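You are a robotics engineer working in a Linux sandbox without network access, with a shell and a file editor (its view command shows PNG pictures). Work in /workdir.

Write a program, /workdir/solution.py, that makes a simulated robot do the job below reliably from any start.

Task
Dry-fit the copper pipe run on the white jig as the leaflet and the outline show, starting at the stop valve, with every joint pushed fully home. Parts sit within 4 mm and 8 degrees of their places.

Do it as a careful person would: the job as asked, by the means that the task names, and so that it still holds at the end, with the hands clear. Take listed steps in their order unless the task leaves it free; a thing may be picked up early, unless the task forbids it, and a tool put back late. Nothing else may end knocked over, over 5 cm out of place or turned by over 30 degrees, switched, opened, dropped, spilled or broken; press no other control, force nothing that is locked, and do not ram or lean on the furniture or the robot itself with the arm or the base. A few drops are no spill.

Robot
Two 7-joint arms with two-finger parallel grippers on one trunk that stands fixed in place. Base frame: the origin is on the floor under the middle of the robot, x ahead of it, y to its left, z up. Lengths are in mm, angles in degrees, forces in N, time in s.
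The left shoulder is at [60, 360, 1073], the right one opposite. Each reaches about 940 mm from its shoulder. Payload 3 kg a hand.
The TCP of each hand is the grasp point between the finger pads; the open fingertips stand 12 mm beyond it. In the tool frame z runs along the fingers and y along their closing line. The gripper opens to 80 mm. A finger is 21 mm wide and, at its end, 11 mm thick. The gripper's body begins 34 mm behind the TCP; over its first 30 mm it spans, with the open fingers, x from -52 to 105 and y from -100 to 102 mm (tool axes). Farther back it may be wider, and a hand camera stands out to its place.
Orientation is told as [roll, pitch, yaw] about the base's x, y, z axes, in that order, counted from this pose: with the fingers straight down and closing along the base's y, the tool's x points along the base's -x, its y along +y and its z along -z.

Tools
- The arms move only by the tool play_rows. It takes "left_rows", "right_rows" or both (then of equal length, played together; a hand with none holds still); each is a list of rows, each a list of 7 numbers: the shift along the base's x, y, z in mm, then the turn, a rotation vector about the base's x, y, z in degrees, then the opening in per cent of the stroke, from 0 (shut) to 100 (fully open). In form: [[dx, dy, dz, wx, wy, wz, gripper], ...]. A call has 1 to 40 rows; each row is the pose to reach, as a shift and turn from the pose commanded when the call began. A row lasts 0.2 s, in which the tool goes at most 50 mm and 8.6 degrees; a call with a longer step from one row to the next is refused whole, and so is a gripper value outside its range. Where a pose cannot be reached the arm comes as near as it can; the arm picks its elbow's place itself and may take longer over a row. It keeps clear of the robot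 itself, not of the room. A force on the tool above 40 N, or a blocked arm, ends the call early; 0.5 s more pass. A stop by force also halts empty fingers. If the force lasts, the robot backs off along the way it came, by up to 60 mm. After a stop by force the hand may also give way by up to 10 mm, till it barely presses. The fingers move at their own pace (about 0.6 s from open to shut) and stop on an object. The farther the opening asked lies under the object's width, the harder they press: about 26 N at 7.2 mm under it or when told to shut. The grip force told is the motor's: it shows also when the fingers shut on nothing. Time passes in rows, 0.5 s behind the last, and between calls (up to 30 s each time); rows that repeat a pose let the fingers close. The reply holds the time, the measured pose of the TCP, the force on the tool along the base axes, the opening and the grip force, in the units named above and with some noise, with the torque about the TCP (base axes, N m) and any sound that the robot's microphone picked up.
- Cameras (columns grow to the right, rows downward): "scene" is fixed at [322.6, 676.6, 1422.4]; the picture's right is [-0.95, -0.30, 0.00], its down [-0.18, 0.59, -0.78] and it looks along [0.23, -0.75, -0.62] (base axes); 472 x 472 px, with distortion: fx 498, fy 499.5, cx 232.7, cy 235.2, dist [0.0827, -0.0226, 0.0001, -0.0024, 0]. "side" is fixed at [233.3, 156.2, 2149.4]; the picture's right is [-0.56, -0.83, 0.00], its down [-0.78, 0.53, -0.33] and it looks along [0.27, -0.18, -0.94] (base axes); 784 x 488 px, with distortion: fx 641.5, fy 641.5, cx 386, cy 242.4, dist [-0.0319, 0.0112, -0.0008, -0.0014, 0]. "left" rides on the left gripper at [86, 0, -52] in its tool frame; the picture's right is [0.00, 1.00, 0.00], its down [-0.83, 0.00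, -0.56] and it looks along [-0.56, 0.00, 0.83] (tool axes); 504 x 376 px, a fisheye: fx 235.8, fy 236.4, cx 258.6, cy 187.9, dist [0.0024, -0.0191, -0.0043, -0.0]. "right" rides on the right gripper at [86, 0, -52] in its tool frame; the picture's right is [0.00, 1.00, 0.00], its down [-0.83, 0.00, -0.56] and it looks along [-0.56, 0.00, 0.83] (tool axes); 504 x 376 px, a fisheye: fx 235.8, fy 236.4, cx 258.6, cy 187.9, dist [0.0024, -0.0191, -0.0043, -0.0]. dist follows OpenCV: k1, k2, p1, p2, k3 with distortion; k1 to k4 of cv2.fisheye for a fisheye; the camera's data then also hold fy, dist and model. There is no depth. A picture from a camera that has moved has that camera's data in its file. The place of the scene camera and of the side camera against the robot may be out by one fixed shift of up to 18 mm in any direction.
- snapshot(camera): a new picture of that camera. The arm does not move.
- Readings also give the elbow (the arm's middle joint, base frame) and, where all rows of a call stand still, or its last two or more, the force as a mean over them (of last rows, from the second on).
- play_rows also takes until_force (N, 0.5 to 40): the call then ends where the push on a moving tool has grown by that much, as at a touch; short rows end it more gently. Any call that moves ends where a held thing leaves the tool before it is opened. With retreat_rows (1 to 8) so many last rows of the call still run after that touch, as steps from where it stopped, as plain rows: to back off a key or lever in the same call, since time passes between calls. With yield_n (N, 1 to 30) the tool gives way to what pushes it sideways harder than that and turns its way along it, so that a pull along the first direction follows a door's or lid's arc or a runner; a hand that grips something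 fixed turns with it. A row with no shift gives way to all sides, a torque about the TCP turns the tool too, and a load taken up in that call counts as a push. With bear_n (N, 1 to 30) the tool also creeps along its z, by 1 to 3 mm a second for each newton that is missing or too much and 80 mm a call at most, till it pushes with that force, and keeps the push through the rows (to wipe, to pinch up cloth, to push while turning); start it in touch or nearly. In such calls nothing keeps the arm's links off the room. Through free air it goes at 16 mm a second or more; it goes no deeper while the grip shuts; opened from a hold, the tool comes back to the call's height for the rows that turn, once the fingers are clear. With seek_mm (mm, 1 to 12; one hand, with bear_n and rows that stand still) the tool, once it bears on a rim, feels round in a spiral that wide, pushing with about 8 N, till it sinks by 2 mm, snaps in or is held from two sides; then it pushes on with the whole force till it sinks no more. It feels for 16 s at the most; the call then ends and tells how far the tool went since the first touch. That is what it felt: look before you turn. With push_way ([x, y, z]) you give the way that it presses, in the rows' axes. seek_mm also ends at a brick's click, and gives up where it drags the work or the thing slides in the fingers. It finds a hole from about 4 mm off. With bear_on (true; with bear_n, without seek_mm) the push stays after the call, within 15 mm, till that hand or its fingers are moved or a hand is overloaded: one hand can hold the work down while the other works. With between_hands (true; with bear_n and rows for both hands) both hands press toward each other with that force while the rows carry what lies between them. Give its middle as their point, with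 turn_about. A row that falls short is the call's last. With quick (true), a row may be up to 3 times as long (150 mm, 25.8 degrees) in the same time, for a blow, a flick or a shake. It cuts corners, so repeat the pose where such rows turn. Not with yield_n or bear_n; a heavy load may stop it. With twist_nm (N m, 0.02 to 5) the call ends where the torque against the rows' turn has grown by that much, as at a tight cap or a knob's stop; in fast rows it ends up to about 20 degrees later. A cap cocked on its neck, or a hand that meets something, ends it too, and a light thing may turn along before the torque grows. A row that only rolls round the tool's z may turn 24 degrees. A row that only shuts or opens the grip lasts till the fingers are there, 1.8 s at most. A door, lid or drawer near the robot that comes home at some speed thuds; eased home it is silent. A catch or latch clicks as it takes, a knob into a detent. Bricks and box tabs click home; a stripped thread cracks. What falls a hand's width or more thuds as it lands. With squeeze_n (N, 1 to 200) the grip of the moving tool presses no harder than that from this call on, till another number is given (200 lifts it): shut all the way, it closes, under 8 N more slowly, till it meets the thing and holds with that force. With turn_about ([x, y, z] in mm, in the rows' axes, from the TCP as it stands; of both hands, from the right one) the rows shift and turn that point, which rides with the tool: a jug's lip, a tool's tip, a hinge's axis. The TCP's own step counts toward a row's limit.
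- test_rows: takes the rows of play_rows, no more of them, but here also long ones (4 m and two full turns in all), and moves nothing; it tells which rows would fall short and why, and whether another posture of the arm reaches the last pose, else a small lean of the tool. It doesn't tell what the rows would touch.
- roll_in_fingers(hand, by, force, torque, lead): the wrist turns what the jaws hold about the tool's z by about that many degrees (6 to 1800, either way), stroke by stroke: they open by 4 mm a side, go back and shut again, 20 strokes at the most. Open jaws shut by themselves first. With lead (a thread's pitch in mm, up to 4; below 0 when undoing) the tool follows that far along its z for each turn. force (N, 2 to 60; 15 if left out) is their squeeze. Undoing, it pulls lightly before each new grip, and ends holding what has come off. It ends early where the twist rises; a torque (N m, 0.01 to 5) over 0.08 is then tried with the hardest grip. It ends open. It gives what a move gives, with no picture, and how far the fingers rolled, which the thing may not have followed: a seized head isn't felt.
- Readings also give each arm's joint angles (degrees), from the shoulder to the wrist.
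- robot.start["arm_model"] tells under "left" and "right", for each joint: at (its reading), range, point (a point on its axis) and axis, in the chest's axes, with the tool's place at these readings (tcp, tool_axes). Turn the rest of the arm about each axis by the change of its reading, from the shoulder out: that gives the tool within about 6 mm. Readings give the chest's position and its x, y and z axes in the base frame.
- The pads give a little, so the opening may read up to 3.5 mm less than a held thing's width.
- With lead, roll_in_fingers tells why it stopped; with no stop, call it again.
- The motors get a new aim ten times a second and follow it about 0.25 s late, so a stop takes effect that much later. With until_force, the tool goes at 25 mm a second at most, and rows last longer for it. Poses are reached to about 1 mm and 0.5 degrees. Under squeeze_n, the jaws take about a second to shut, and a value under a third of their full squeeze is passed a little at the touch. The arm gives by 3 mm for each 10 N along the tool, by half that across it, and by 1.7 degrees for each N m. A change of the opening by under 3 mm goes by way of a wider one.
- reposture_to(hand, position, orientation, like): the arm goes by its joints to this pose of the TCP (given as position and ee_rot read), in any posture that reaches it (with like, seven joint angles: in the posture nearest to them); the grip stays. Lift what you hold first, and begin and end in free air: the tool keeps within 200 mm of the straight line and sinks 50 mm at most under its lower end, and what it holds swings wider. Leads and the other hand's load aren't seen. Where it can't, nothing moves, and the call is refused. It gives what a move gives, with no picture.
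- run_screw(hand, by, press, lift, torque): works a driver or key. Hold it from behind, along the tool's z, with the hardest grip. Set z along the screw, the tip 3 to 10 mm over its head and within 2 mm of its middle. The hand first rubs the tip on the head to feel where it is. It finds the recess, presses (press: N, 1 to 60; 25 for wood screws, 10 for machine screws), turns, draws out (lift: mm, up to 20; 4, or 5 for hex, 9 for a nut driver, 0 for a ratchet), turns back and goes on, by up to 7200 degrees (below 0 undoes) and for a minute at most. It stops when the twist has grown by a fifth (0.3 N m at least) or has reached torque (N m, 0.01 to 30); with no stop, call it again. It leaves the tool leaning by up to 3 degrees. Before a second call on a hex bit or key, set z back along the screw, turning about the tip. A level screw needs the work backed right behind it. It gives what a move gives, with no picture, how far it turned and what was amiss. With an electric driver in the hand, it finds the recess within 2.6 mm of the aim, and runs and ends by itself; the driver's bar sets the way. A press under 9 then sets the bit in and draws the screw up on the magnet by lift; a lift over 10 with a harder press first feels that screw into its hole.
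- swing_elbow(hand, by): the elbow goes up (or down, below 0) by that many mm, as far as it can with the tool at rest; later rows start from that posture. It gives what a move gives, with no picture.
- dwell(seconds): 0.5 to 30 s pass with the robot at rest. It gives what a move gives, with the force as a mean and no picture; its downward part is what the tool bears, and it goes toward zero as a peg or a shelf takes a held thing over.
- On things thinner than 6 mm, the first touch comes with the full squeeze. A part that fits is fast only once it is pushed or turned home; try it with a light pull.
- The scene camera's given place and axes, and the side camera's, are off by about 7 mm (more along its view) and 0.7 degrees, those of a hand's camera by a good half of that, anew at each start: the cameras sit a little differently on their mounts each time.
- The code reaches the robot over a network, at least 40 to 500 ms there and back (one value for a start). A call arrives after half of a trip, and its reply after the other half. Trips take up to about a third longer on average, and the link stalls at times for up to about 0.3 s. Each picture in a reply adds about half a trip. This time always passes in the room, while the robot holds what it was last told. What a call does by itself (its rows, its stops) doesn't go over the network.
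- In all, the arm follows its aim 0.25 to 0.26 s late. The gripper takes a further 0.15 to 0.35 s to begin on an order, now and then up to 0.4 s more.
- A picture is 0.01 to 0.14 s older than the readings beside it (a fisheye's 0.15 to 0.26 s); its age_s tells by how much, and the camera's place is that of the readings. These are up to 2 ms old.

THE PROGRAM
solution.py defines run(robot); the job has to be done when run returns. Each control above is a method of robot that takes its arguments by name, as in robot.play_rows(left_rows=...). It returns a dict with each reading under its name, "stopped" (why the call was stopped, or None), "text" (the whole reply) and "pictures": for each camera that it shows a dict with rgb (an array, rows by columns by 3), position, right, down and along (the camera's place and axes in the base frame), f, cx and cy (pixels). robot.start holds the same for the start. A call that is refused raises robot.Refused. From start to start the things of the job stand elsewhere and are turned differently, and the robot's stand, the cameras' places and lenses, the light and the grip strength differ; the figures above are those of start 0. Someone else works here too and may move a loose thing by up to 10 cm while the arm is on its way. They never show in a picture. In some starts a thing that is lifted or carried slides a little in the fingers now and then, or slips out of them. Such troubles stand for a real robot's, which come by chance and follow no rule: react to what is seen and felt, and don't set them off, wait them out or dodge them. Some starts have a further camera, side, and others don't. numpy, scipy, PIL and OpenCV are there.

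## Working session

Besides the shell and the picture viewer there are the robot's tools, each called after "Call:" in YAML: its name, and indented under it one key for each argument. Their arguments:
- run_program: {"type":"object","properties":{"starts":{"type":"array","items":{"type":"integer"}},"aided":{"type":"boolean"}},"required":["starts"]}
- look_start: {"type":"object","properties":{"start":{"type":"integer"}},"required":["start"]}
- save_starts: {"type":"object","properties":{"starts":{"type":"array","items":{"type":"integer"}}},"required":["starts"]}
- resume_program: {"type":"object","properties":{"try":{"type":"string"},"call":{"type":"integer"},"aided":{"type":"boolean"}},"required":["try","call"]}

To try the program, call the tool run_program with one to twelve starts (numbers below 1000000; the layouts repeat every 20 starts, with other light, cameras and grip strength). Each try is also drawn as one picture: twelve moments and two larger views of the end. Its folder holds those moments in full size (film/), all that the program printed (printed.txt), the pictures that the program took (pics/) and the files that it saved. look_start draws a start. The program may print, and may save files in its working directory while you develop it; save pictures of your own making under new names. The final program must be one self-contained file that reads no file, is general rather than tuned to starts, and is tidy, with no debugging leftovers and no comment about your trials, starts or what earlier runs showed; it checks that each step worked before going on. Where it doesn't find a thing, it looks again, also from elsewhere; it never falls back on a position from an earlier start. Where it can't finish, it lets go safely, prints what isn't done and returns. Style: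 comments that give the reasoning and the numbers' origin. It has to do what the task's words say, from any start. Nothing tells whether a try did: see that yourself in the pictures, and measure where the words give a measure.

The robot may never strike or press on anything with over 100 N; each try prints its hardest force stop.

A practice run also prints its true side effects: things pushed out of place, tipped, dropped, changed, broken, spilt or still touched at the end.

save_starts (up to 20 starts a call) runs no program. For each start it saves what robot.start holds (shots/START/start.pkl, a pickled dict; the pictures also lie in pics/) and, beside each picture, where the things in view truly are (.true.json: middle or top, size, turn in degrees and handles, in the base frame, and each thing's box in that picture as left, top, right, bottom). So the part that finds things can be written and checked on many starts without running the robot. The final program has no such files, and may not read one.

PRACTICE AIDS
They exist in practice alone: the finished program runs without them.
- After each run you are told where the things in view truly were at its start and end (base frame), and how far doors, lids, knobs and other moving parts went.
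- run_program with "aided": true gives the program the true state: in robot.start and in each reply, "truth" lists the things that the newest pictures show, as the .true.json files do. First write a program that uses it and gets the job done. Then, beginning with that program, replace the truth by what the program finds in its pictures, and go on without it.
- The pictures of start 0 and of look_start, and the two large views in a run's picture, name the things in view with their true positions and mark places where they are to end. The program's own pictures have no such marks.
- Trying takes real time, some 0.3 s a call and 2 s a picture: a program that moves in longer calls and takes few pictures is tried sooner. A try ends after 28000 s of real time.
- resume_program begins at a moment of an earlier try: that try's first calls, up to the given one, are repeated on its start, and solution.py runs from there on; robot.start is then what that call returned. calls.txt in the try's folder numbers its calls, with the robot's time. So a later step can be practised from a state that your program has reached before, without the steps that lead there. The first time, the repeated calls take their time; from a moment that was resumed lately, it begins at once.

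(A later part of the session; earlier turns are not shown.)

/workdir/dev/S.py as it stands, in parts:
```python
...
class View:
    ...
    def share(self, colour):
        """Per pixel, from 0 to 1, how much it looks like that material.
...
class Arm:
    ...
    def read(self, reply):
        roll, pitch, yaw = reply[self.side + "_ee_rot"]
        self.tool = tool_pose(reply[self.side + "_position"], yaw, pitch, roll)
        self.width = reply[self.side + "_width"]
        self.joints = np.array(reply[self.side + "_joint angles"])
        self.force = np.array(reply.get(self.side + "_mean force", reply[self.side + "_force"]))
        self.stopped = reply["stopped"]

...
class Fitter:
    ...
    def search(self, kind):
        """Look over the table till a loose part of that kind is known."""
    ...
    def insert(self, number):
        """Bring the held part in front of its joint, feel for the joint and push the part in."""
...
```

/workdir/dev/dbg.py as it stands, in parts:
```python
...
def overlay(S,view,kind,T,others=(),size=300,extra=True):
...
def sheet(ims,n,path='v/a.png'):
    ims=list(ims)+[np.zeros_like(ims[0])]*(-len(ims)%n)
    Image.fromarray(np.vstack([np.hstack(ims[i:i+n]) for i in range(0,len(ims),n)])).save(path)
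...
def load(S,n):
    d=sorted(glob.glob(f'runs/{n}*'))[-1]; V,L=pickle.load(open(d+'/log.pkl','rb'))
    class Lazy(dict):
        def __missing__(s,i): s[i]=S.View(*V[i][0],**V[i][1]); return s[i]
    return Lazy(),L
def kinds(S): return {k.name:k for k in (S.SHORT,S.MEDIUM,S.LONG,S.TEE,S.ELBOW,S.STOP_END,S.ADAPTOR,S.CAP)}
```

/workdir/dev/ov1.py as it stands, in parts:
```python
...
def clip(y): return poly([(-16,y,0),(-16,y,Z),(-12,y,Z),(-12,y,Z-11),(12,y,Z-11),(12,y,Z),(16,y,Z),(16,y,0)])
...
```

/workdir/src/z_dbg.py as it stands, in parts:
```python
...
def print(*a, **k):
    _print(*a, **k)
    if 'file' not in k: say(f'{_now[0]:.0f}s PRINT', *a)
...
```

```bash
cd /workdir; grep -v "^   \(pick\|tight\|measured\|elbow\|  stop\)" runs/021_start4/trace.txt | sed -n '/insert.* 9$/,$p' | cut -c1-170; echo; grep -c elbow runs/021_start4/trace.txt; tail -8 runs/021_start0/trace.txt | cut -c1-200
```

```text
831s insert [1] 9
   seen 9 0.91 gap -0.63 [2.8 0.0 -0.0 0.0 -0.0 -0.8] # 271 true [1.9 -0.1 -0.7] 1.00
   pressed 9 True -11.12
   seen 9 0.89 gap -1.02 [3.4 0.1 -0.0 0.0 -0.0 -1.3] # 275 true [1.9 -0.1 -0.7] 0.00
869s grip [0] 20.80
874s straighten [3] 4 right
   seen 5 0.70 gap -0.07 [0.9 0.1 -0.1 0.1 -0.0 0.3] # 279 true [-0.4 -0.5 0.3] 0.00
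893s measure [1] short pipe [600.2 -403.3 765.1 -0.0 0.0 177.4] 0.87 # 286 true [-0.2 0.3 -0.1] -93.00 90
893s plan [0] 10 right [-29.0 -0.0 3.4 0.0 -0.0 180.0] at [629.1 -404.6 768.5 0.0 -0.0 -2.6]
909s grip [0] 20.30
   hold 0.94 0.80 [-0.4 0.3 0.8 -0.0 -0.1 0.2] # 288 true [0.0 0.1 1.1] 90
   in [22.6 0.1 -0.2] 0
943s insert [1] 10
   seen 10 1.00 gap -1.40 [-2.2 0.4 0.0 -0.0 0.1 -0.7] # 294 true [-2.4 -0.4 -0.7] 0.00
957s measure [2] elbow [483.5 -319.7 768.7 0.0 -0.0 -92.1] 0.87 # 301 true [-0.4 -0.7 0.3] -93.00 0
957s plan [0] 11 right [-0.0 29.0 3.4 0.0 -0.0 90.0] at [512.5 -320.8 772.1 -0.0 -0.0 -2.1]
969s grip [0] 28.50
   hold 0.79 1.25 [0.5 0.2 0.5 -1.5 1.6 -0.9] # 303 true [0.7 -0.3 0.6] 1
   in [13.6 0.5 0.2] 0
1011s insert [1] 11
   seen 11 0.72 gap 5.35 [5.0 -1.1 -0.0 0.0 0.0 -1.3] # 309 true [4.5 -0.7 -0.7] 0.00
   pressed 11 True 0.89
   seen 11 0.83 gap -1.05 [-2.0 -0.4 -0.0 -0.0 0.0 0.9] # 313 true [-2.5 -0.7 0.3] 2.00
1064s grip [0] 20.60
1068s straighten [3] 4 right
   seen 11 0.85 gap -1.18 [-0.5 -2.1 -0.0 -0.0 0.0 -1.6] # 317 true [-0.5 -1.7 -0.7] 0.00
1086s measure [1] long pipe [598.3 -453.4 764.8 0.0 -0.0 -2.5] 0.92 # 324 true [-0.3 0.4 0.2] -93.00 90
1086s plan [2] 12 right [49.0 0.0 3.4 0.0 -0.0 0.0] at [647.2 -455.6 768.2 0.0 -0.0 -2.5]
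1106s grip [0] 20.40
   hold 0.99 0.64 [-0.3 -0.3 0.3 -0.0 0.4 -0.1] # 326 true [0.6 -0.3 0.2] 90
   in [20.8 -0.0 0.4] 0
1144s insert [1] 12
   seen 12 0.94 gap -0.94 [0.6 -3.3 0.0 -0.0 0.0 -0.6] # 332 true [0.2 -2.7 -0.7] 0.00
1159s measure [1] stop end [484.3 -480.1 768.7 0.0 3.0 178.8] 0.84 # 344 true [-0.3 0.1 0.3] -93.00 93
1159s plan [2] 13 right [0.0 -0.6 3.3 0.0 10.0 -90.0] at [484.1 -479.1 771.9 -3.2 18.0 87.8] relay [422.0 -1.8 770.1 -3.0 2.0 89.9]
1175s grip [0] 24.30
1206s measure [3] stop end [423.9 -4.6 766.6 1.3 -14.7 -179.0] 0.93 # 354 true [0.1 -0.4 -0.6] -92.00 83
1206s plan [1] 13 right [-2.0 -0.0 3.4 0.0 -0.0 180.0] at [426.7 -4.5 769.4 -1.3 14.7 1.0]
1226s grip [0] 28.30
   hold 0.88 0.61 [-1.6 -0.3 0.9 0.0 0.3 0.4] # 356 true [0.4 0.4 0.4] 97
   touched 1.34
   in [19.4 -1.2 2.8] 0
1272s insert [1] 13
   seen 13 0.85 gap 0.70 [0.6 -1.9 -0.0 -0.0 0.0 1.3] # 362 true [0.2 -1.5 -0.7] 88.00
   pressed 13 True -9.15
   seen 13 0.85 gap -0.28 [0.5 -2.9 -0.0 -0.0 0.0 2.0] # 366 true [0.2 -2.5 -0.7] 89.00
1317s grip [0] 20.50
1322s straighten [3] 10 right
1340s grip [0] 20.80
1345s straighten [1] 6 right
   seen 7 0.72 gap 0.27 [0.6 0.0 -0.1 0.0 0.0 1.6] # 370 true [-0.8 -1.1 -0.7] 1.00
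1359s measure [1] short pipe [596.0 -503.0 765.2 0.0 0.0 177.4] 0.90 # 377 true [-0.0 -0.0 -0.2] -93.00 90
1359s plan [1] 14 right [-0.0 -0.0 5.0 0.0 -0.0 90.0] at [596.0 -502.3 770.2 0.0 -8.0 -92.6] relay [422.1 -1.9 768.2 0.0 -0.0 90.0]
1386s grip [0] 75.10
1420s measure [2] short pipe [422.8 -9.5 762.9 0.0 -0.0 -0.1] 0.94 # 383 true [-0.8 0.5 0.1] 90.00 90
1420s plan [0] 14 right [29.0 0.0 3.4 0.0 -0.0 0.0] at [451.8 -9.5 766.3 0.0 -0.0 -0.1]
1438s grip [0] 20.50
   hold 0.97 1.49 [1.6 0.0 -0.8 -0.0 -0.4 0.3] # 385 true [1.1 -0.2 -0.5] 90
   in [22.3 0.2 -0.5] 0
1473s insert [1] 14
   seen 14 0.92 gap -0.66 [4.2 -0.5 0.0 0.0 -0.0 1.1] # 391 true [2.2 -0.9 0.3] 1.00
1489s measure [1] adaptor [414.0 -411.1 767.9 0.0 -3.0 177.0] 0.74 # 403 true [-1.0 0.1 0.1] -93.00 85
1489s plan [0] 15 right [-19.5 -0.0 6.5 0.0 -0.0 180.0] at [433.8 -412.2 773.3 -0.0 3.0 -3.0]
1504s grip [0] 19.40
   hold 0.73 1.83 [-0.0 0.0 1.6 0.0 3.0 0.4] # 405 true [0.3 -0.2 0.4] 89
   in [17.8 -0.0 -0.9] 0
1543s insert [1] 15
   seen 15 0.82 gap -0.01 [3.6 -0.7 -0.0 -0.0 0.0 -0.6] # 411 true [2.0 -0.9 -0.7] 0.00
1564s measure [1] thread cap [404.3 -476.3 767.2 -0.0 0.0 -1.6] 0.92 # 423 true [-1.3 0.3 -0.2] -93.00 90
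1564s plan [1] 16 right [-0.0 0.0 6.5 0.0 -0.0 -90.0] at [404.3 -476.3 773.7 -0.0 -0.0 -91.6] relay [422.1 -1.9 771.7 0.0 -0.0 90.0]
1585s grip [0] 17.60
1619s measure [3] thread cap [423.0 -1.9 765.2 -0.0 0.0 -179.8] 1.00 # 434 true [-0.0 0.9 -0.2] 90.00 89
1619s plan [1] 16 right [-2.5 0.0 3.4 0.0 -0.0 0.0] at [425.5 -1.9 768.6 -0.0 0.0 -179.8]
1636s grip [0] 25.30
   hold 0.97 1.32 [0.0 0.5 -0.8 0.0 -0.5 -1.9] # 436 true [-0.5 0.5 -0.1] 89
   in [13.6 0.0 -0.1] 0
1674s insert [1] 16
   seen 16 1.00 gap 0.23 [1.3 2.5 0.0 0.0 -0.0 -0.7] # 442 true [0.5 2.1 -1.7] 89.00
   pressed 16 True -9.77
   seen 16 0.98 gap -0.90 [3.5 1.7 0.0 0.0 -0.0 -0.7] # 446 true [2.5 0.1 -1.7] 89.00
1714s grip [0] 20.30
1719s straighten [2] 6 right
   pressed 7 True -4.69
   seen 3 0.86 gap 0.39 [0.6 -0.4 -0.0 0.0 -0.0 0.2] # 449 true [0.0 -0.1 0.3] 0.00
   seen 5 0.75 gap -0.70 [1.2 0.8 -0.1 0.1 0.0 1.1] # 453 true [-0.4 0.5 0.3] 0.00
   seen 7 0.80 gap -0.13 [-0.4 0.3 -0.0 0.0 -0.0 -2.2] # 457 true [0.2 0.9 -0.7] 89.00
   seen 9 0.79 gap -0.83 [0.7 0.1 -0.0 -0.0 -0.1 0.4] # 461 true [-0.1 -0.1 -0.7] 0.00
   seen 11 0.82 gap -0.96 [0.4 0.7 -0.0 -0.0 0.0 0.5] # 465 true [-0.5 0.3 -0.7] 1.00
   seen 13 0.93 gap 4.44 [-0.2 6.1 -0.0 -0.0 0.0 -0.1] # 469 true [0.2 5.5 -0.7] 88.00
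   seen 15 0.66 gap 1.87 [-2.3 0.3 -0.0 0.0 -0.0 0.3] # 473 true [-2.0 0.1 -0.7] 1.00
   seen 16 0.98 gap -0.35 [-0.6 -0.7 0.0 0.0 -0.0 1.8] # 477 true [-1.5 -0.9 -1.7] 2.00
1802s grip [0] 20.50
1807s straighten [3] 10 right
1832s grip [0] 20.30
1837s straighten [7] 12 right
   pressed 16 True -7.05
   pressed 13 True -1.38
   seen 3 0.86 gap 0.18 [0.6 -0.2 -0.0 -0.0 -0.0 0.1] # 480 true [0.0 -0.1 0.3] 0.00
   seen 5 0.58 gap -0.75 [0.3 0.8 -0.1 0.1 0.0 0.2] # 484 true [-0.4 0.5 0.3] 0.00
   seen 7 0.89 gap -0.44 [3.0 0.7 -0.0 0.0 0.0 2.3] # 488 true [2.2 -0.1 0.3] 2.00
   seen 9 0.81 gap -1.11 [1.0 0.3 -0.0 -0.0 -0.1 2.6] # 492 true [-0.1 -0.1 -0.7] 0.00
   seen 11 0.90 gap -1.11 [-0.7 -3.6 -0.0 0.0 0.0 -3.2] # 496 true [-0.5 -2.7 0.3] 88.00
   seen 13 0.91 gap 0.33 [0.0 -2.3 -0.0 -0.1 -0.0 1.2] # 500 true [0.2 -2.5 -0.7] 88.00
   seen 15 0.76 gap 0.59 [2.5 -0.5 -0.0 0.0 -0.0 -1.0] # 504 true [2.0 -0.9 -0.7] 0.00
   seen 16 1.00 gap -0.35 [3.6 -1.0 0.0 0.0 -0.0 0.5] # 508 true [2.5 -0.9 -1.7] 0.00
1952s grip [0] 20.50
1956s straighten [7] 4 right
1970s grip [0] 20.50
1974s straighten [2] 6 right
1991s grip [0] 20.40
1995s straighten [2] 14 right
   seen 3 0.74 gap -0.19 [0.9 0.2 -0.0 -0.0 -0.0 -0.1] # 511 true [0.0 -0.1 0.3] 0.00
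   seen 5 0.88 gap -0.83 [0.8 0.9 -0.1 0.1 0.0 0.3] # 515 true [-0.4 0.5 0.3] 0.00
   seen 7 0.72 gap -0.07 [0.7 0.6 -0.0 0.0 -0.1 -0.1] # 519 true [1.2 -0.1 -0.7] 0.00
   seen 9 0.84 gap -0.71 [0.9 0.2 -0.0 -0.0 -0.0 -0.9] # 523 true [-0.1 -0.1 -0.7] 0.00
   seen 11 0.92 gap -1.28 [-0.8 -2.9 -0.1 -0.0 0.0 -2.8] # 527 true [-0.5 -2.7 0.3] 88.00
   seen 13 0.91 gap -0.08 [0.1 -2.5 -0.0 -0.0 -0.0 2.1] # 531 true [0.2 -2.5 -0.7] 88.00
   seen 15 0.73 gap 0.44 [0.5 -0.4 -0.0 -0.0 -0.0 0.1] # 535 true [1.0 -0.9 -0.7] 1.00
   seen 16 1.00 gap -1.93 [1.7 -0.8 0.0 0.0 -0.0 0.8] # 539 true [0.5 -0.9 -1.7] 1.00
2038s finish [57]
2044s PRINT The run is fitted and checked.

61
   elbow l [-15 -26 -16 150 -9 55 -24] [-31 -26 0 151 0 55 -31]
   elbow r [7 5 16 126 3 59 21] [15 4 8 126 4 59 21]
   elbow r [26 40 16 91 -13 61 2] [38 39 2 91 -2 60 -4]
   !! 89.80 {'the right forearm leant on something, up to 31 N': ''}
90s PRINT Stopped: the right arm didn't get there: stopped in row 7 (right hand): the arm was blocked; the commanded pose is now the measured one.
   !! 91.40 {'the right forearm leant on something, up to 10 N': ''}
   elbow r [21 -25 -19 163 -12 42 12] [4 -24 -1 163 -1 41 4]
94s PRINT Not done: step 2 (medium pipe), 3 (tee), 4 (medium pipe), 5 (tee), 6 (short pipe), 7 (elbow), 8 (long pipe), 9 (stop end), 10 (short pipe), 11 (elbow), 12 (long pipe), 13 (stop end), 14 (sho
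```

View /workdir/runs/021_start4/film.png

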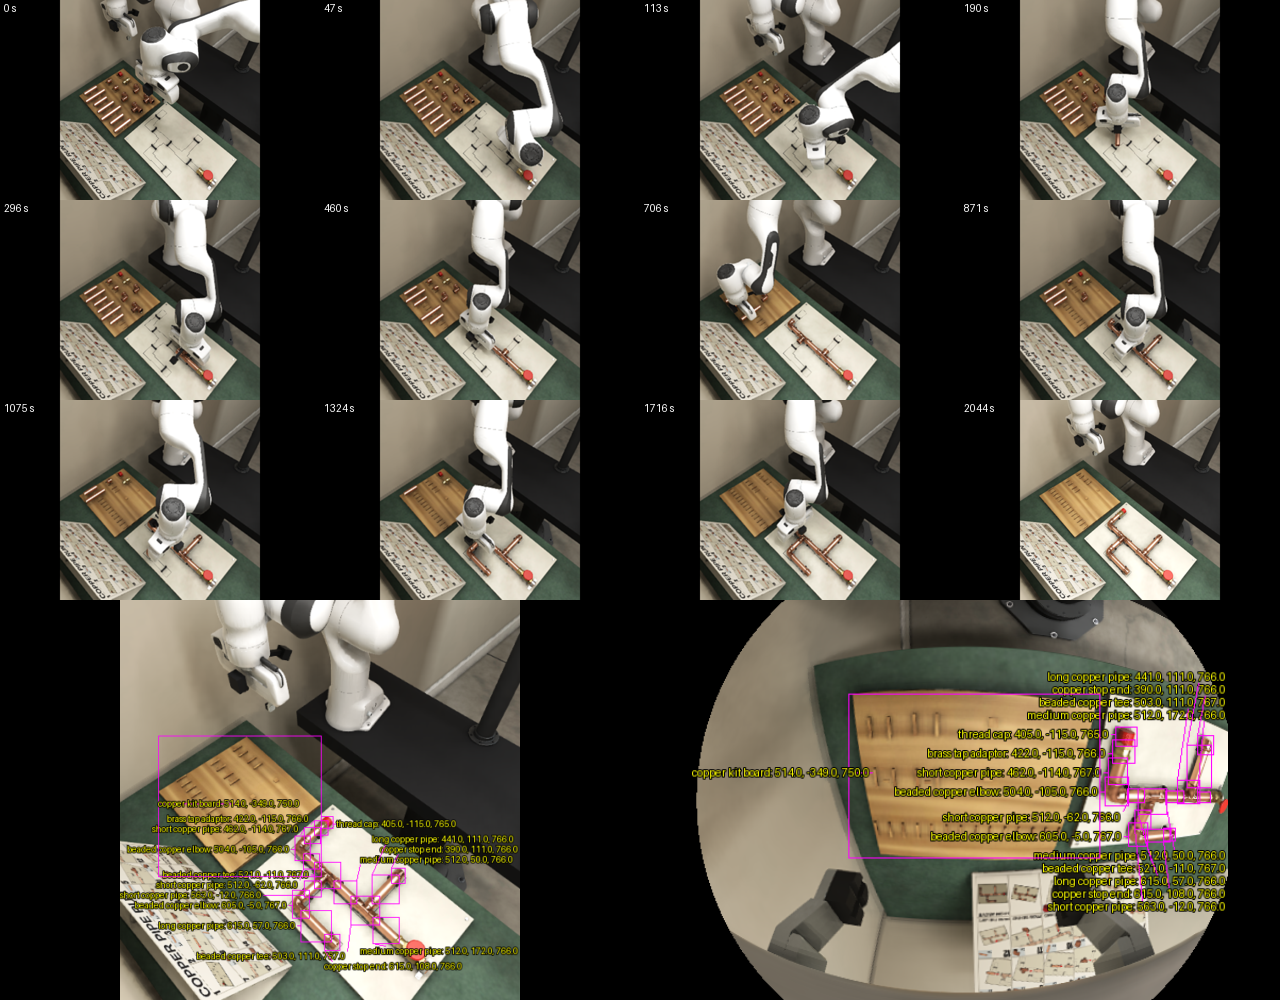

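```bash
cd /workdir; F='^   \(pick\|tight\|measured\|elbow\|  stop\)'; grep -v "$F" runs/021_start3/trace.txt | sed -n '3p;/insert.* 3$/,/Step 5/p' | cut -c1-330 | head -24; echo; grep -v "^   \(pick\|tight\|measured\|  stop\)" runs/021_start18/trace.txt | sed -n '/insert.* 6$/,$p' | cut -c1-200 | head -12; echo; grep -h "survey_table" runs/021_start{8,19}/trace.txt; grep -v "$F" runs/021_start8/trace.txt | grep -A2 -B3 "Step 3\|insert.* 11$" | cut -c1-200;  echo; grep -v "^   \(pick\|tight\|measured\|  stop\)" runs/021_start19/trace.txt | grep -B3 "Step \(9\|10\|11\)" | cut -c1-170
```

```text
174s take_stock [9] 13 v 22 long(640,-550,5) shor(645,-600,4) shor(636,-500,5) stop(526,-525,-85) stop(532,-590,-168) elbo(510,-432,-84) tee(512,-358,171) medi(633,-450,5) thre(451,-597,2) elbo(428,-440,-85) shor(610,-404,5) tee(415,-344,-85) adap(452,-531,-177)
347s insert [1] 3
   seen 3 0.84 gap 0.02 [-2.5 -0.0 -0.1 0.0 0.1 -0.5] # 161 true [-1.3 0.3 0.3] 89.00
363s take_stock [19] 14 v 33 long(640,-550,5) shor(645,-600,4) shor(636,-500,5) stop(526,-525,-85) elbo(510,-432,-84) thre(451,-597,2) stop(530,-591,9) medi(637,-399,5) shor(627,-351,6) elbo(427,-438,-83) tee(510,-355,171) adap(452,-531,-177)
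391s measure [2] medium pipe [637.5 -398.9 765.0 0.0 0.0 4.9] 0.78 # 304 true [-18.5 98.9 0.0] -85.00 90
391s plan [6] 4 right [-39.0 0.0 3.4 0.0 -0.0 0.0] at [598.5 -401.4 768.3 -15.0 0.0 4.9]
422s PRINT Step 4: the fingers met something beside the medium pipe.
430s take_stock [11] 15 v 37 shor(645,-600,4) elbo(510,-432,-84) thre(451,-597,2) stop(530,-591,9) elbo(427,-438,-83) tee(510,-355,171) adap(452,-531,-177) stop(526,-525,-85) long(640,-550,5) shor(636,-500,5) medi(637,-399,5) shor(623,-347,4) long(625,-305,5)
   seen 3 0.81 gap 0.17 [-2.7 -0.2 -0.1 0.0 0.1 -0.2] # 384 true [-1.3 0.3 0.3] 89.00
469s measure [2] medium pipe [637.5 -398.7 765.1 -0.0 -0.0 4.8] 0.82 # 391 true [-18.5 98.7 -0.1] -85.00 90
469s plan [3] 4 right [-39.0 0.0 6.5 0.0 -0.0 0.0] at [598.6 -401.1 771.5 -8.0 -0.0 4.8]
495s grip [0] 20.90
   hold 0.68 2.97 [3.6 0.5 0.6 0.0 -0.4 -0.2] # 393 true [-144.7 -66.3 45.4] 90
505s PRINT The medium pipe has slid by 3 mm in the fingers.
   in [14.0 -0.7 2.4] 6
535s insert [1] 4
   seen 4 0.87 gap 2.04 [-1.8 -2.2 0.0 0.1 -0.0 -0.6] # 399 true [0.4 122.6 -0.7] 89.00
551s PRINT Step 4: the fingers met something behind the medium pipe.
557s take_stock [0] 15 v 44 shor(645,-600,4) elbo(510,-432,-84) thre(451,-597,2) stop(530,-591,9) elbo(427,-438,-83) tee(510,-355,171) adap(452,-531,-177) stop(526,-525,-85) long(640,-550,5) shor(636,-500,5) shor(623,-347,4) long(625,-305,5)
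   seen 4 0.84 gap 14.56 [-1.0 -14.4 0.0 0.1 -0.0 0.6] # 403 true [0.4 122.6 -0.7] 89.00
   pressed 4 False 18.60
   seen 4 0.83 gap -5.57 [-0.9 6.4 0.0 0.1 -0.0 1.0] # 407 true [0.4 122.6 -0.7] 89.00
600s measure [1] tee [511.8 -364.1 769.0 -0.0 1.0 170.0] 0.76 # 413 true [0.8 0.2 0.0] 170.00 1
600s plan [1] 5 right [-0.0 29.0 3.4 0.0 -0.0 90.0] at [506.7 -392.6 772.4 1.0 0.0 -100.0]

634s insert [1] 6
   seen 6 0.94 gap -0.80 [-0.8 1.6 0.0 0.0 -0.0 -1.2] # 206 true [-1.2 0.7 -0.1] 0.00
641s PRINT Step 7: the left arm didn't get there: out of reach.
642s PRINT Step 7: the left arm didn't get there: out of reach.
643s PRINT Step 7: the left arm didn't get there: out of reach.
644s PRINT Step 7: the left arm didn't get there: out of reach.
645s PRINT Step 7: the left arm didn't get there: out of reach.
646s PRINT Step 7: the left arm didn't get there: out of reach.
648s PRINT Step 7: the left arm didn't get there: out of reach.
649s PRINT Step 7: the left arm didn't get there: out of reach.
650s PRINT Step 7: the left arm didn't get there: out of reach.
651s PRINT Step 7: the left arm didn't get there: out of reach.

170s survey_table [9] [0.0 -686.7 -12.0] [-0.01, 1.0, 0.0] [170.4 0.0 -12.0] [-0.94, 0.01, 0.34] [-29.2 -455.7 2.0 0.0 0.0 1.4] [152.9 167.8]
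193s survey_table [11] [0.0 -688.0 -12.0] [-0.0, 1.0, 0.0] [210.7 0.0 -12.0] [-0.94, 0.09, 0.34] [-7.0 -487.4 2.0 0.0 0.0 87.0] [167.6 153.2]
   seen 2 0.94 gap 0.22 [0.7 -0.2 -0.0 0.1 -0.0 1.2] # 138 true [-0.0 -0.6 -0.2] 1.00
274s measure [2] tee [581.1 -252.5 768.2 0.0 0.0 95.5] 0.79 # 145 true [-0.9 0.4 0.8] 95.00 0
274s plan [0] 3 right [-0.0 29.0 3.4 0.0 -0.0 90.0] at [552.2 -255.3 771.6 0.0 -0.0 -174.5]
279s PRINT Step 3: the tee isn't where it was.
282s take_stock [4] 15 v 31 long(772,-491,1) shor(771,-441,1) shor(767,-291,2) medi(770,-391,2) shor(773,-541,0) long(768,-341,2) thre(579,-527,177) stop(660,-524,-177) stop(658,-458,-87) adap(585,-46
   seen 2 0.97 gap 0.21 [0.8 -0.2 0.0 0.1 -0.0 1.0] # 179 true [-0.0 -0.6 -0.2] 1.00
--
1087s grip [0] 28.70
   hold 0.76 1.04 [0.4 0.3 0.3 -0.5 1.8 0.5] # 336 true [0.8 0.5 -0.3] 0
   in [13.6 0.1 0.3] 0
1130s insert [1] 11
   seen 11 0.83 gap 5.71 [4.9 -1.8 -0.0 -0.0 0.0 -1.3] # 342 true [4.5 -1.1 -0.2] 0.00
1134s PRINT Step 11: no fingertip gets behind the elbow.

   elbow r [52 20 -28 138 -37 9 -102] [30 18 -8 136 -54 14 -90]
   elbow r [23 23 -28 134 -110 4 -41] [3 20 -8 136 -106 11 -50]
   !! 1116.80 {'the right forearm leant on something, up to 24 N': ''}
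1117s PRINT Step 9: the right arm didn't get there: stopped in row 7 (right hand): the arm was blocked; the commanded pose is now the measured one.
--
   elbow r [36 27 -41 132 -112 -2 -36] [17 21 -22 135 -107 6 -46]
1157s measure [2] stop end [675.3 -390.2 767.9 -0.0 3.0 175.2] 0.81 # 365 true [0.7 1.2 1.1] -93.00 93
1157s plan [0] 9 right [-2.0 -0.0 3.4 0.0 -0.0 180.0] at [677.1 -390.3 771.4 0.0 -3.0 -4.8]
1183s PRINT Step 9: the fingers shut to 34 mm on the stop end.
--
1228s measure [2] stop end [675.5 -389.8 767.9 0.0 3.0 177.0] 0.74 # 492 true [-0.5 0.8 1.1] -93.00 93
1228s plan [1] 9 right [-2.0 0.0 3.4 0.0 -0.0 0.0] at [677.3 -389.9 771.4 0.0 3.0 177.0]
   !! 1237.50 {'the right forearm leant on something, up to 15 N': ''}
1238s PRINT Step 9: the right arm didn't get there: stopped in row 8 (right hand): the arm was blocked (forearm on something outside); the commanded pose is now the measu
--
1513s plan [4] 10 left [28.1 0.0 4.9 0.0 -10.0 0.0] at [651.2 46.2 767.3 0.0 -10.0 -0.3]
   elbow r [63 28 -22 100 12 55 37] [49 26 -5 100 3 53 43]
   !! 1534.80 {'the right forearm leant on something, up to 36 N': ''}
1535s PRINT Step 10: the right arm didn't get there: stopped in row 6 (right hand): the arm was blocked; the commanded pose is now the measured one.
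--
   elbow r [26 37 -2 112 -61 12 -97] [40 38 -16 115 -41 6 -111]
   hold 0.89 2.53 [-1.1 0.9 1.3 -2.3 2.3 -0.4] # 668 true [1.2 -0.0 -0.4] 0
1759s PRINT The elbow has slid by 3 mm in the fingers.
1759s PRINT Step 11: as it sits in the fingers, the elbow can't be brought home.
```

```bash
cd /workdir; grep -A8 "plan.* 11 " runs/021_start8/trace.txt | cut -c1-150 | head -9;  grep -A7 "plan.* 11 " runs/021_start4/trace.txt | grep stop; grep -A3 "plan.* 3 " runs/021_start8/trace.txt | head -3| cut -c1-150; grep -B1 -A3 "slid" runs/021_start4/trace.txt | cut -c1-150;  grep -B1 -A4 "stop end has slid" runs/021_start19/trace.txt | cut -c1-150; grep -A14 "plan.* 6 " runs/021_start18/trace.txt | cut -c1-150 | grep "plan\|elbow"; awk '$2>633 && $2<643' runs/021_start18/calls.txt; cat dev/w1.py | head -30; python - <<'E'
import json,glob
for t in json.load(open(glob.glob('shots/8/pics/*scene*.true.json')[0]))[-3:] if 0 else []: print(t)
f=glob.glob('shots/8/**/*scene*.true.json',recursive=True); d=json.load(open(f[0])); d=d if isinstance(d,list) else list(d.values())[0]; print(f,d[0],d[-1])
E
```

```text
1065s plan [1] 11 right [0.0 29.6 3.3 0.0 10.0 90.0] at [595.1 -366.8 771.5 0.0 10.0 1.8]
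   elbow r [14 27 -15 120 9 44 -8] [0 26 -1 120 0 43 -2]
   pick # 335 0.88 [-0.3 -0.0 -0.0 -0.0 -0.0 -0.0]
1087s grip [0] 28.70
   elbow r [3 34 17 114 -34 35 -80] [19 32 1 115 -19 32 -89]
   elbow r [11 38 15 107 -28 29 -133] [26 37 0 108 -11 26 -145]
   hold 0.76 1.04 [0.4 0.3 0.3 -0.5 1.8 0.5] # 336 true [0.8 0.5 -0.3] 0
   tight [0.4 0.4 0.1 0.0 0.2 -0.1]
     stop [13.6 0.0 -0.1] [-0.5 -0.0 0.7]
     stop [13.5 0.4 0.4] [-0.8 -0.3 -1.8]
274s plan [0] 3 right [-0.0 29.0 3.4 0.0 -0.0 90.0] at [552.2 -255.3 771.6 0.0 -0.0 -174.5]
   pick # 146 0.05 [1.9 3.7 0.0 -0.0 0.0 -1.4]
279s PRINT Step 3: the tee isn't where it was.
   hold 0.67 4.85 [0.6 0.3 3.4 -0.1 8.2 0.1] # 184 true [1.8 0.1 -1.4] 0
453s PRINT The tee has slid by 5 mm in the fingers.
   tight [0.7 0.4 3.5 -0.4 8.5 -0.2]
   in [20.1 0.7 -0.3] 0
476s insert [1] 5
   hold 0.54 7.50 [-2.8 0.7 -2.1 0.1 14.7 2.5] # 602 true [0.3 -0.2 -5.2] 80
1313s PRINT The stop end has slid by 8 mm in the fingers.
   tight [-3.3 1.2 -1.6 0.2 16.1 1.1]
   touched 5.04
   seen 8 0.97 gap -0.80 [2.4 -1.0 0.0 0.0 -0.1 0.3] # 608 true [2.1 -0.8 0.2] 0.00
   elbow r [30 56 21 73 -7 65 -133] [39 54 8 73 5 65 -139]
558s plan [2] 6 left [-29.0 -0.0 8.0 0.0 -0.0 180.0] at [555.9 -221.7 772.6 -0.0 0.0 -178.4]
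   elbow l [-12 -29 22 152 13 56 0] [9 -28 2 152 1 55 10]
   elbow l [22 2 15 134 -1 44 -24] [22 2 15 134 -1 45 -24]
   elbow l [24 22 22 119 -12 41 -71] [43 21 2 119 -1 40 -78]
371 633.5 s play_rows
372 635.4 s play_rows
373 637.1 s play_rows
374 638.3 s dwell
375 638.5 s snapshot
376 641.0 s play_rows
377 642.1 s play_rows
import sys;sys.path.insert(0,'dev')
import S; from dbg import *
import re
for name in sys.argv[1:]:
    V,L=load(S,name); c=[e for e in L if e['who']=='cal'][0]; jig=c['r'][0]; table=jig@S.pose((0,0,-12))
    n=len(pickle.load(open(sorted(glob.glob(f'runs/{name}*'))[-1]+'/log.pkl','rb'))[0]); ims=[]
    for i in range(n):
        v=V[i]
        if v.data['model']=='fisheye' and v.place[2,3]>1020 and len(v.hand) and not np.allclose(v.place,v.reported) and len(ims)<2:
            b,size,wall=S.find_board(v,table); lf=S.find_leaflet(v,table)
            print(name,i,show(S,S.inv(jig)@b),size.round(),[(S.carry(S.inv(jig),p).round().tolist(),nn.round(3).tolist()) for p,nn in [wall,*lf]])
            ims.append(v.data['rgb'])
    sheet(ims,2,f'v/w_{name}.png')Traceback (most recent call last):
  File "<stdin>", line 3, in <module>
TypeError: 'float' object is not subscriptable
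```

```bash
cd /workdir; for s in 4 8 19; do grep -B4 -A1 "insert.* \(7\|11\)$" runs/021_start$s/trace.txt | grep "stop\| in \|seen\|touch" | cut -c1-120; done; python - <<'E'
import sys;sys.path.insert(0,'dev')
import S; from dbg import *
K=kinds(S); ims=[]
for run,ids in (('021_start8',(146,342)),('021_start4',(184,309)),('021_start19',(602,668))):
    V,L=load(S,run)
    for i in ids:
        e=L[i]; ims.append(overlay(S,V[e['views'][0]],K[e['kind']],e['T'],e['others'],size=400,extra=False))
V,L=load(S,'021_start3')
v=V[22]; ims.append(cv2.resize(v.data['rgb'][:300,100:400],(400,400))); ims.append(cv2.resize(np.repeat((v.share('copper')[:300,100:400]*255).astype(np.uint8)[...,None],3,2),(400,400)))
sheet(ims,4)
E
```

```text
   in [20.2 0.1 -0.3] 0
   seen 7 0.81 gap -0.26 [2.3 1.4 -0.1 0.0 0.0 0.3] # 229 true [1.2 0.9 -0.7] 0.00
     stop [13.5 0.4 0.4] [-0.8 -0.3 -1.8]
   in [13.6 0.5 0.2] 0
   seen 11 0.72 gap 5.35 [5.0 -1.1 -0.0 0.0 0.0 -1.3] # 309 true [4.5 -0.7 -0.7] 0.00
   in [20.0 -0.4 -0.0] 0
     stop [13.6 0.0 -0.1] [-0.5 -0.0 0.7]
   in [13.6 0.1 0.3] 0
   seen 11 0.83 gap 5.71 [4.9 -1.8 -0.0 -0.0 0.0 -1.3] # 342 true [4.5 -1.1 -0.2] 0.00
   in [20.3 -1.6 0.3] 0
   seen 7 0.85 gap 0.39 [1.9 -0.1 -0.0 0.0 -0.0 0.9] # 233 true [0.9 0.1 0.2] 1.00
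     stop [19.4 -1.4 0.2] [-3.8 0.6 -4.4]
   in [20.1 -2.7 0.3] 0
   seen 11 0.82 gap -0.39 [-1.4 -1.3 -0.1 -0.0 0.0 -1.5] # 696 true [-1.6 -1.6 0.2] 0.00
```

View /workdir/v/a.png

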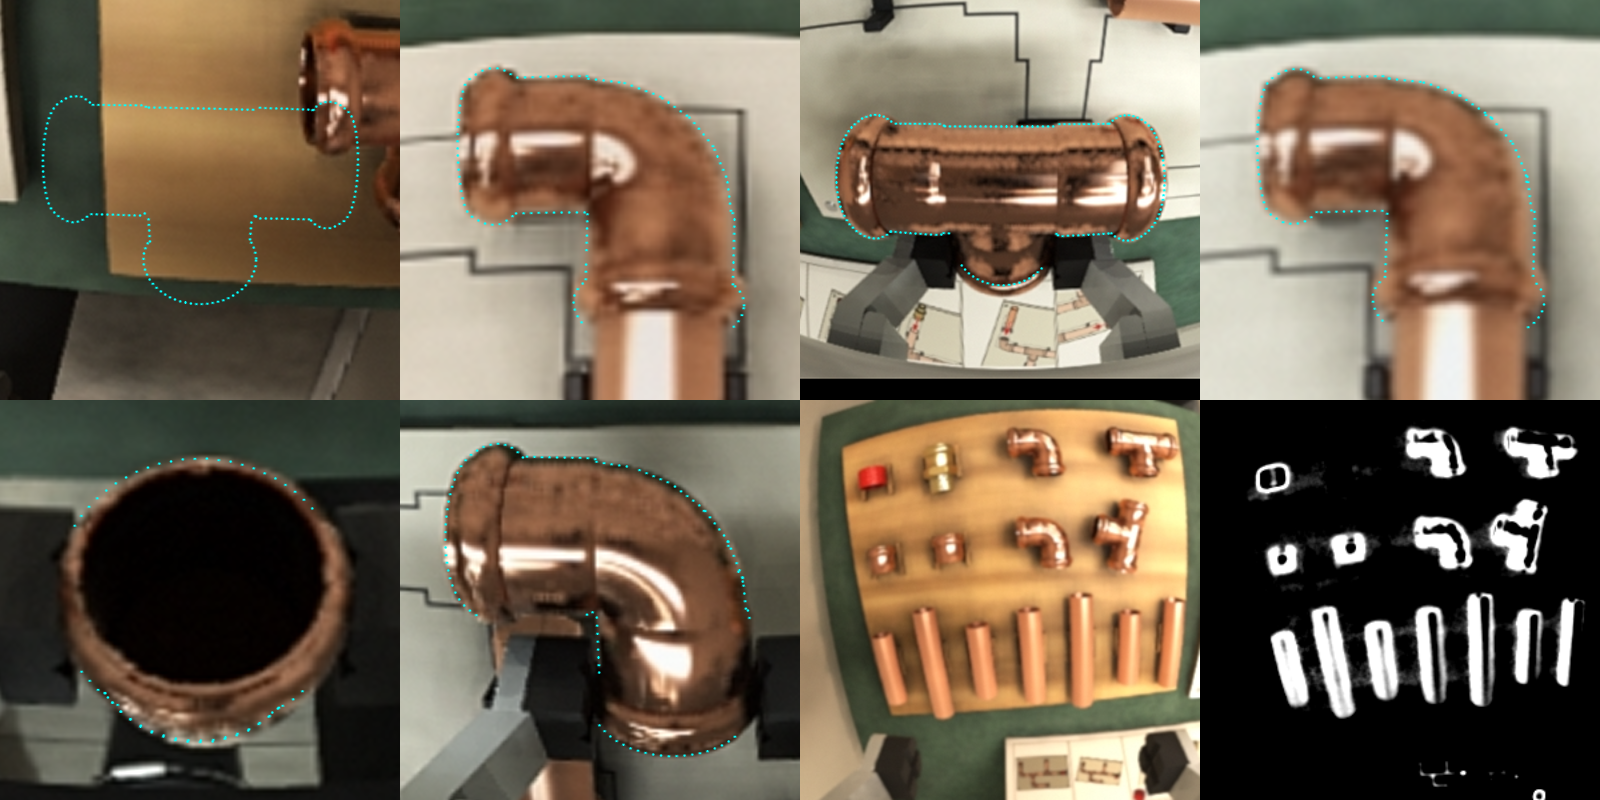

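```bash
cd /workdir; cat > dev/b2.py <<'E'
import sys;sys.path.insert(0,'dev')
import S,re; from dbg import *
ims=[]
for run in sys.argv[1:]:
    V,L=load(S,run); t=open(f'runs/{run}/trace.txt').read()
    v=V[int(re.search(r"take_stock \S+ \d+ v (\d+)",t).group(1))]
    r,g,b=np.log(cv2.GaussianBlur(v.rgb,(0,0),.6)+6).transpose(2,0,1); red,yel=r-g,g-b
    def ramp(value, none, full): return np.clip((value - none) / (full - none), 0, 1)
    c=v.share('copper')
    pale=ramp(yel,.34,.24)*ramp(g,4.5,4.9)
    m=np.dstack([c,pale,pale*0])[:250,90:430]
    ims.append(np.vstack([v.data['rgb'][:250,90:430],(m*255).astype(np.uint8)]))
    w=v.share('wood')[:250,90:430]>.9; print(run,np.percentile(yel[:250,90:430][w],[5,50,95]).round(2),np.percentile(g[:250,90:430][w],[5,50,95]).round(2))
sheet(ims,3)
E
python dev/b2.py 021_start3 021_start4 021_start8 021_start18 021_start19 016_start0
```

```text
021_start3 [0.34 0.38 0.46] [4.15 4.87 5.18]
021_start4 [0.34 0.37 0.45] [3.92 4.73 5.02]
021_start8 [0.34 0.37 0.49] [3.69 4.57 4.87]
021_start18 [0.34 0.38 0.5 ] [3.83 4.68 4.98]
021_start19 [0.34 0.36 0.47] [3.59 4.46 4.85]
016_start0 [0.34 0.36 0.46] [3.73 4.57 4.91]
```

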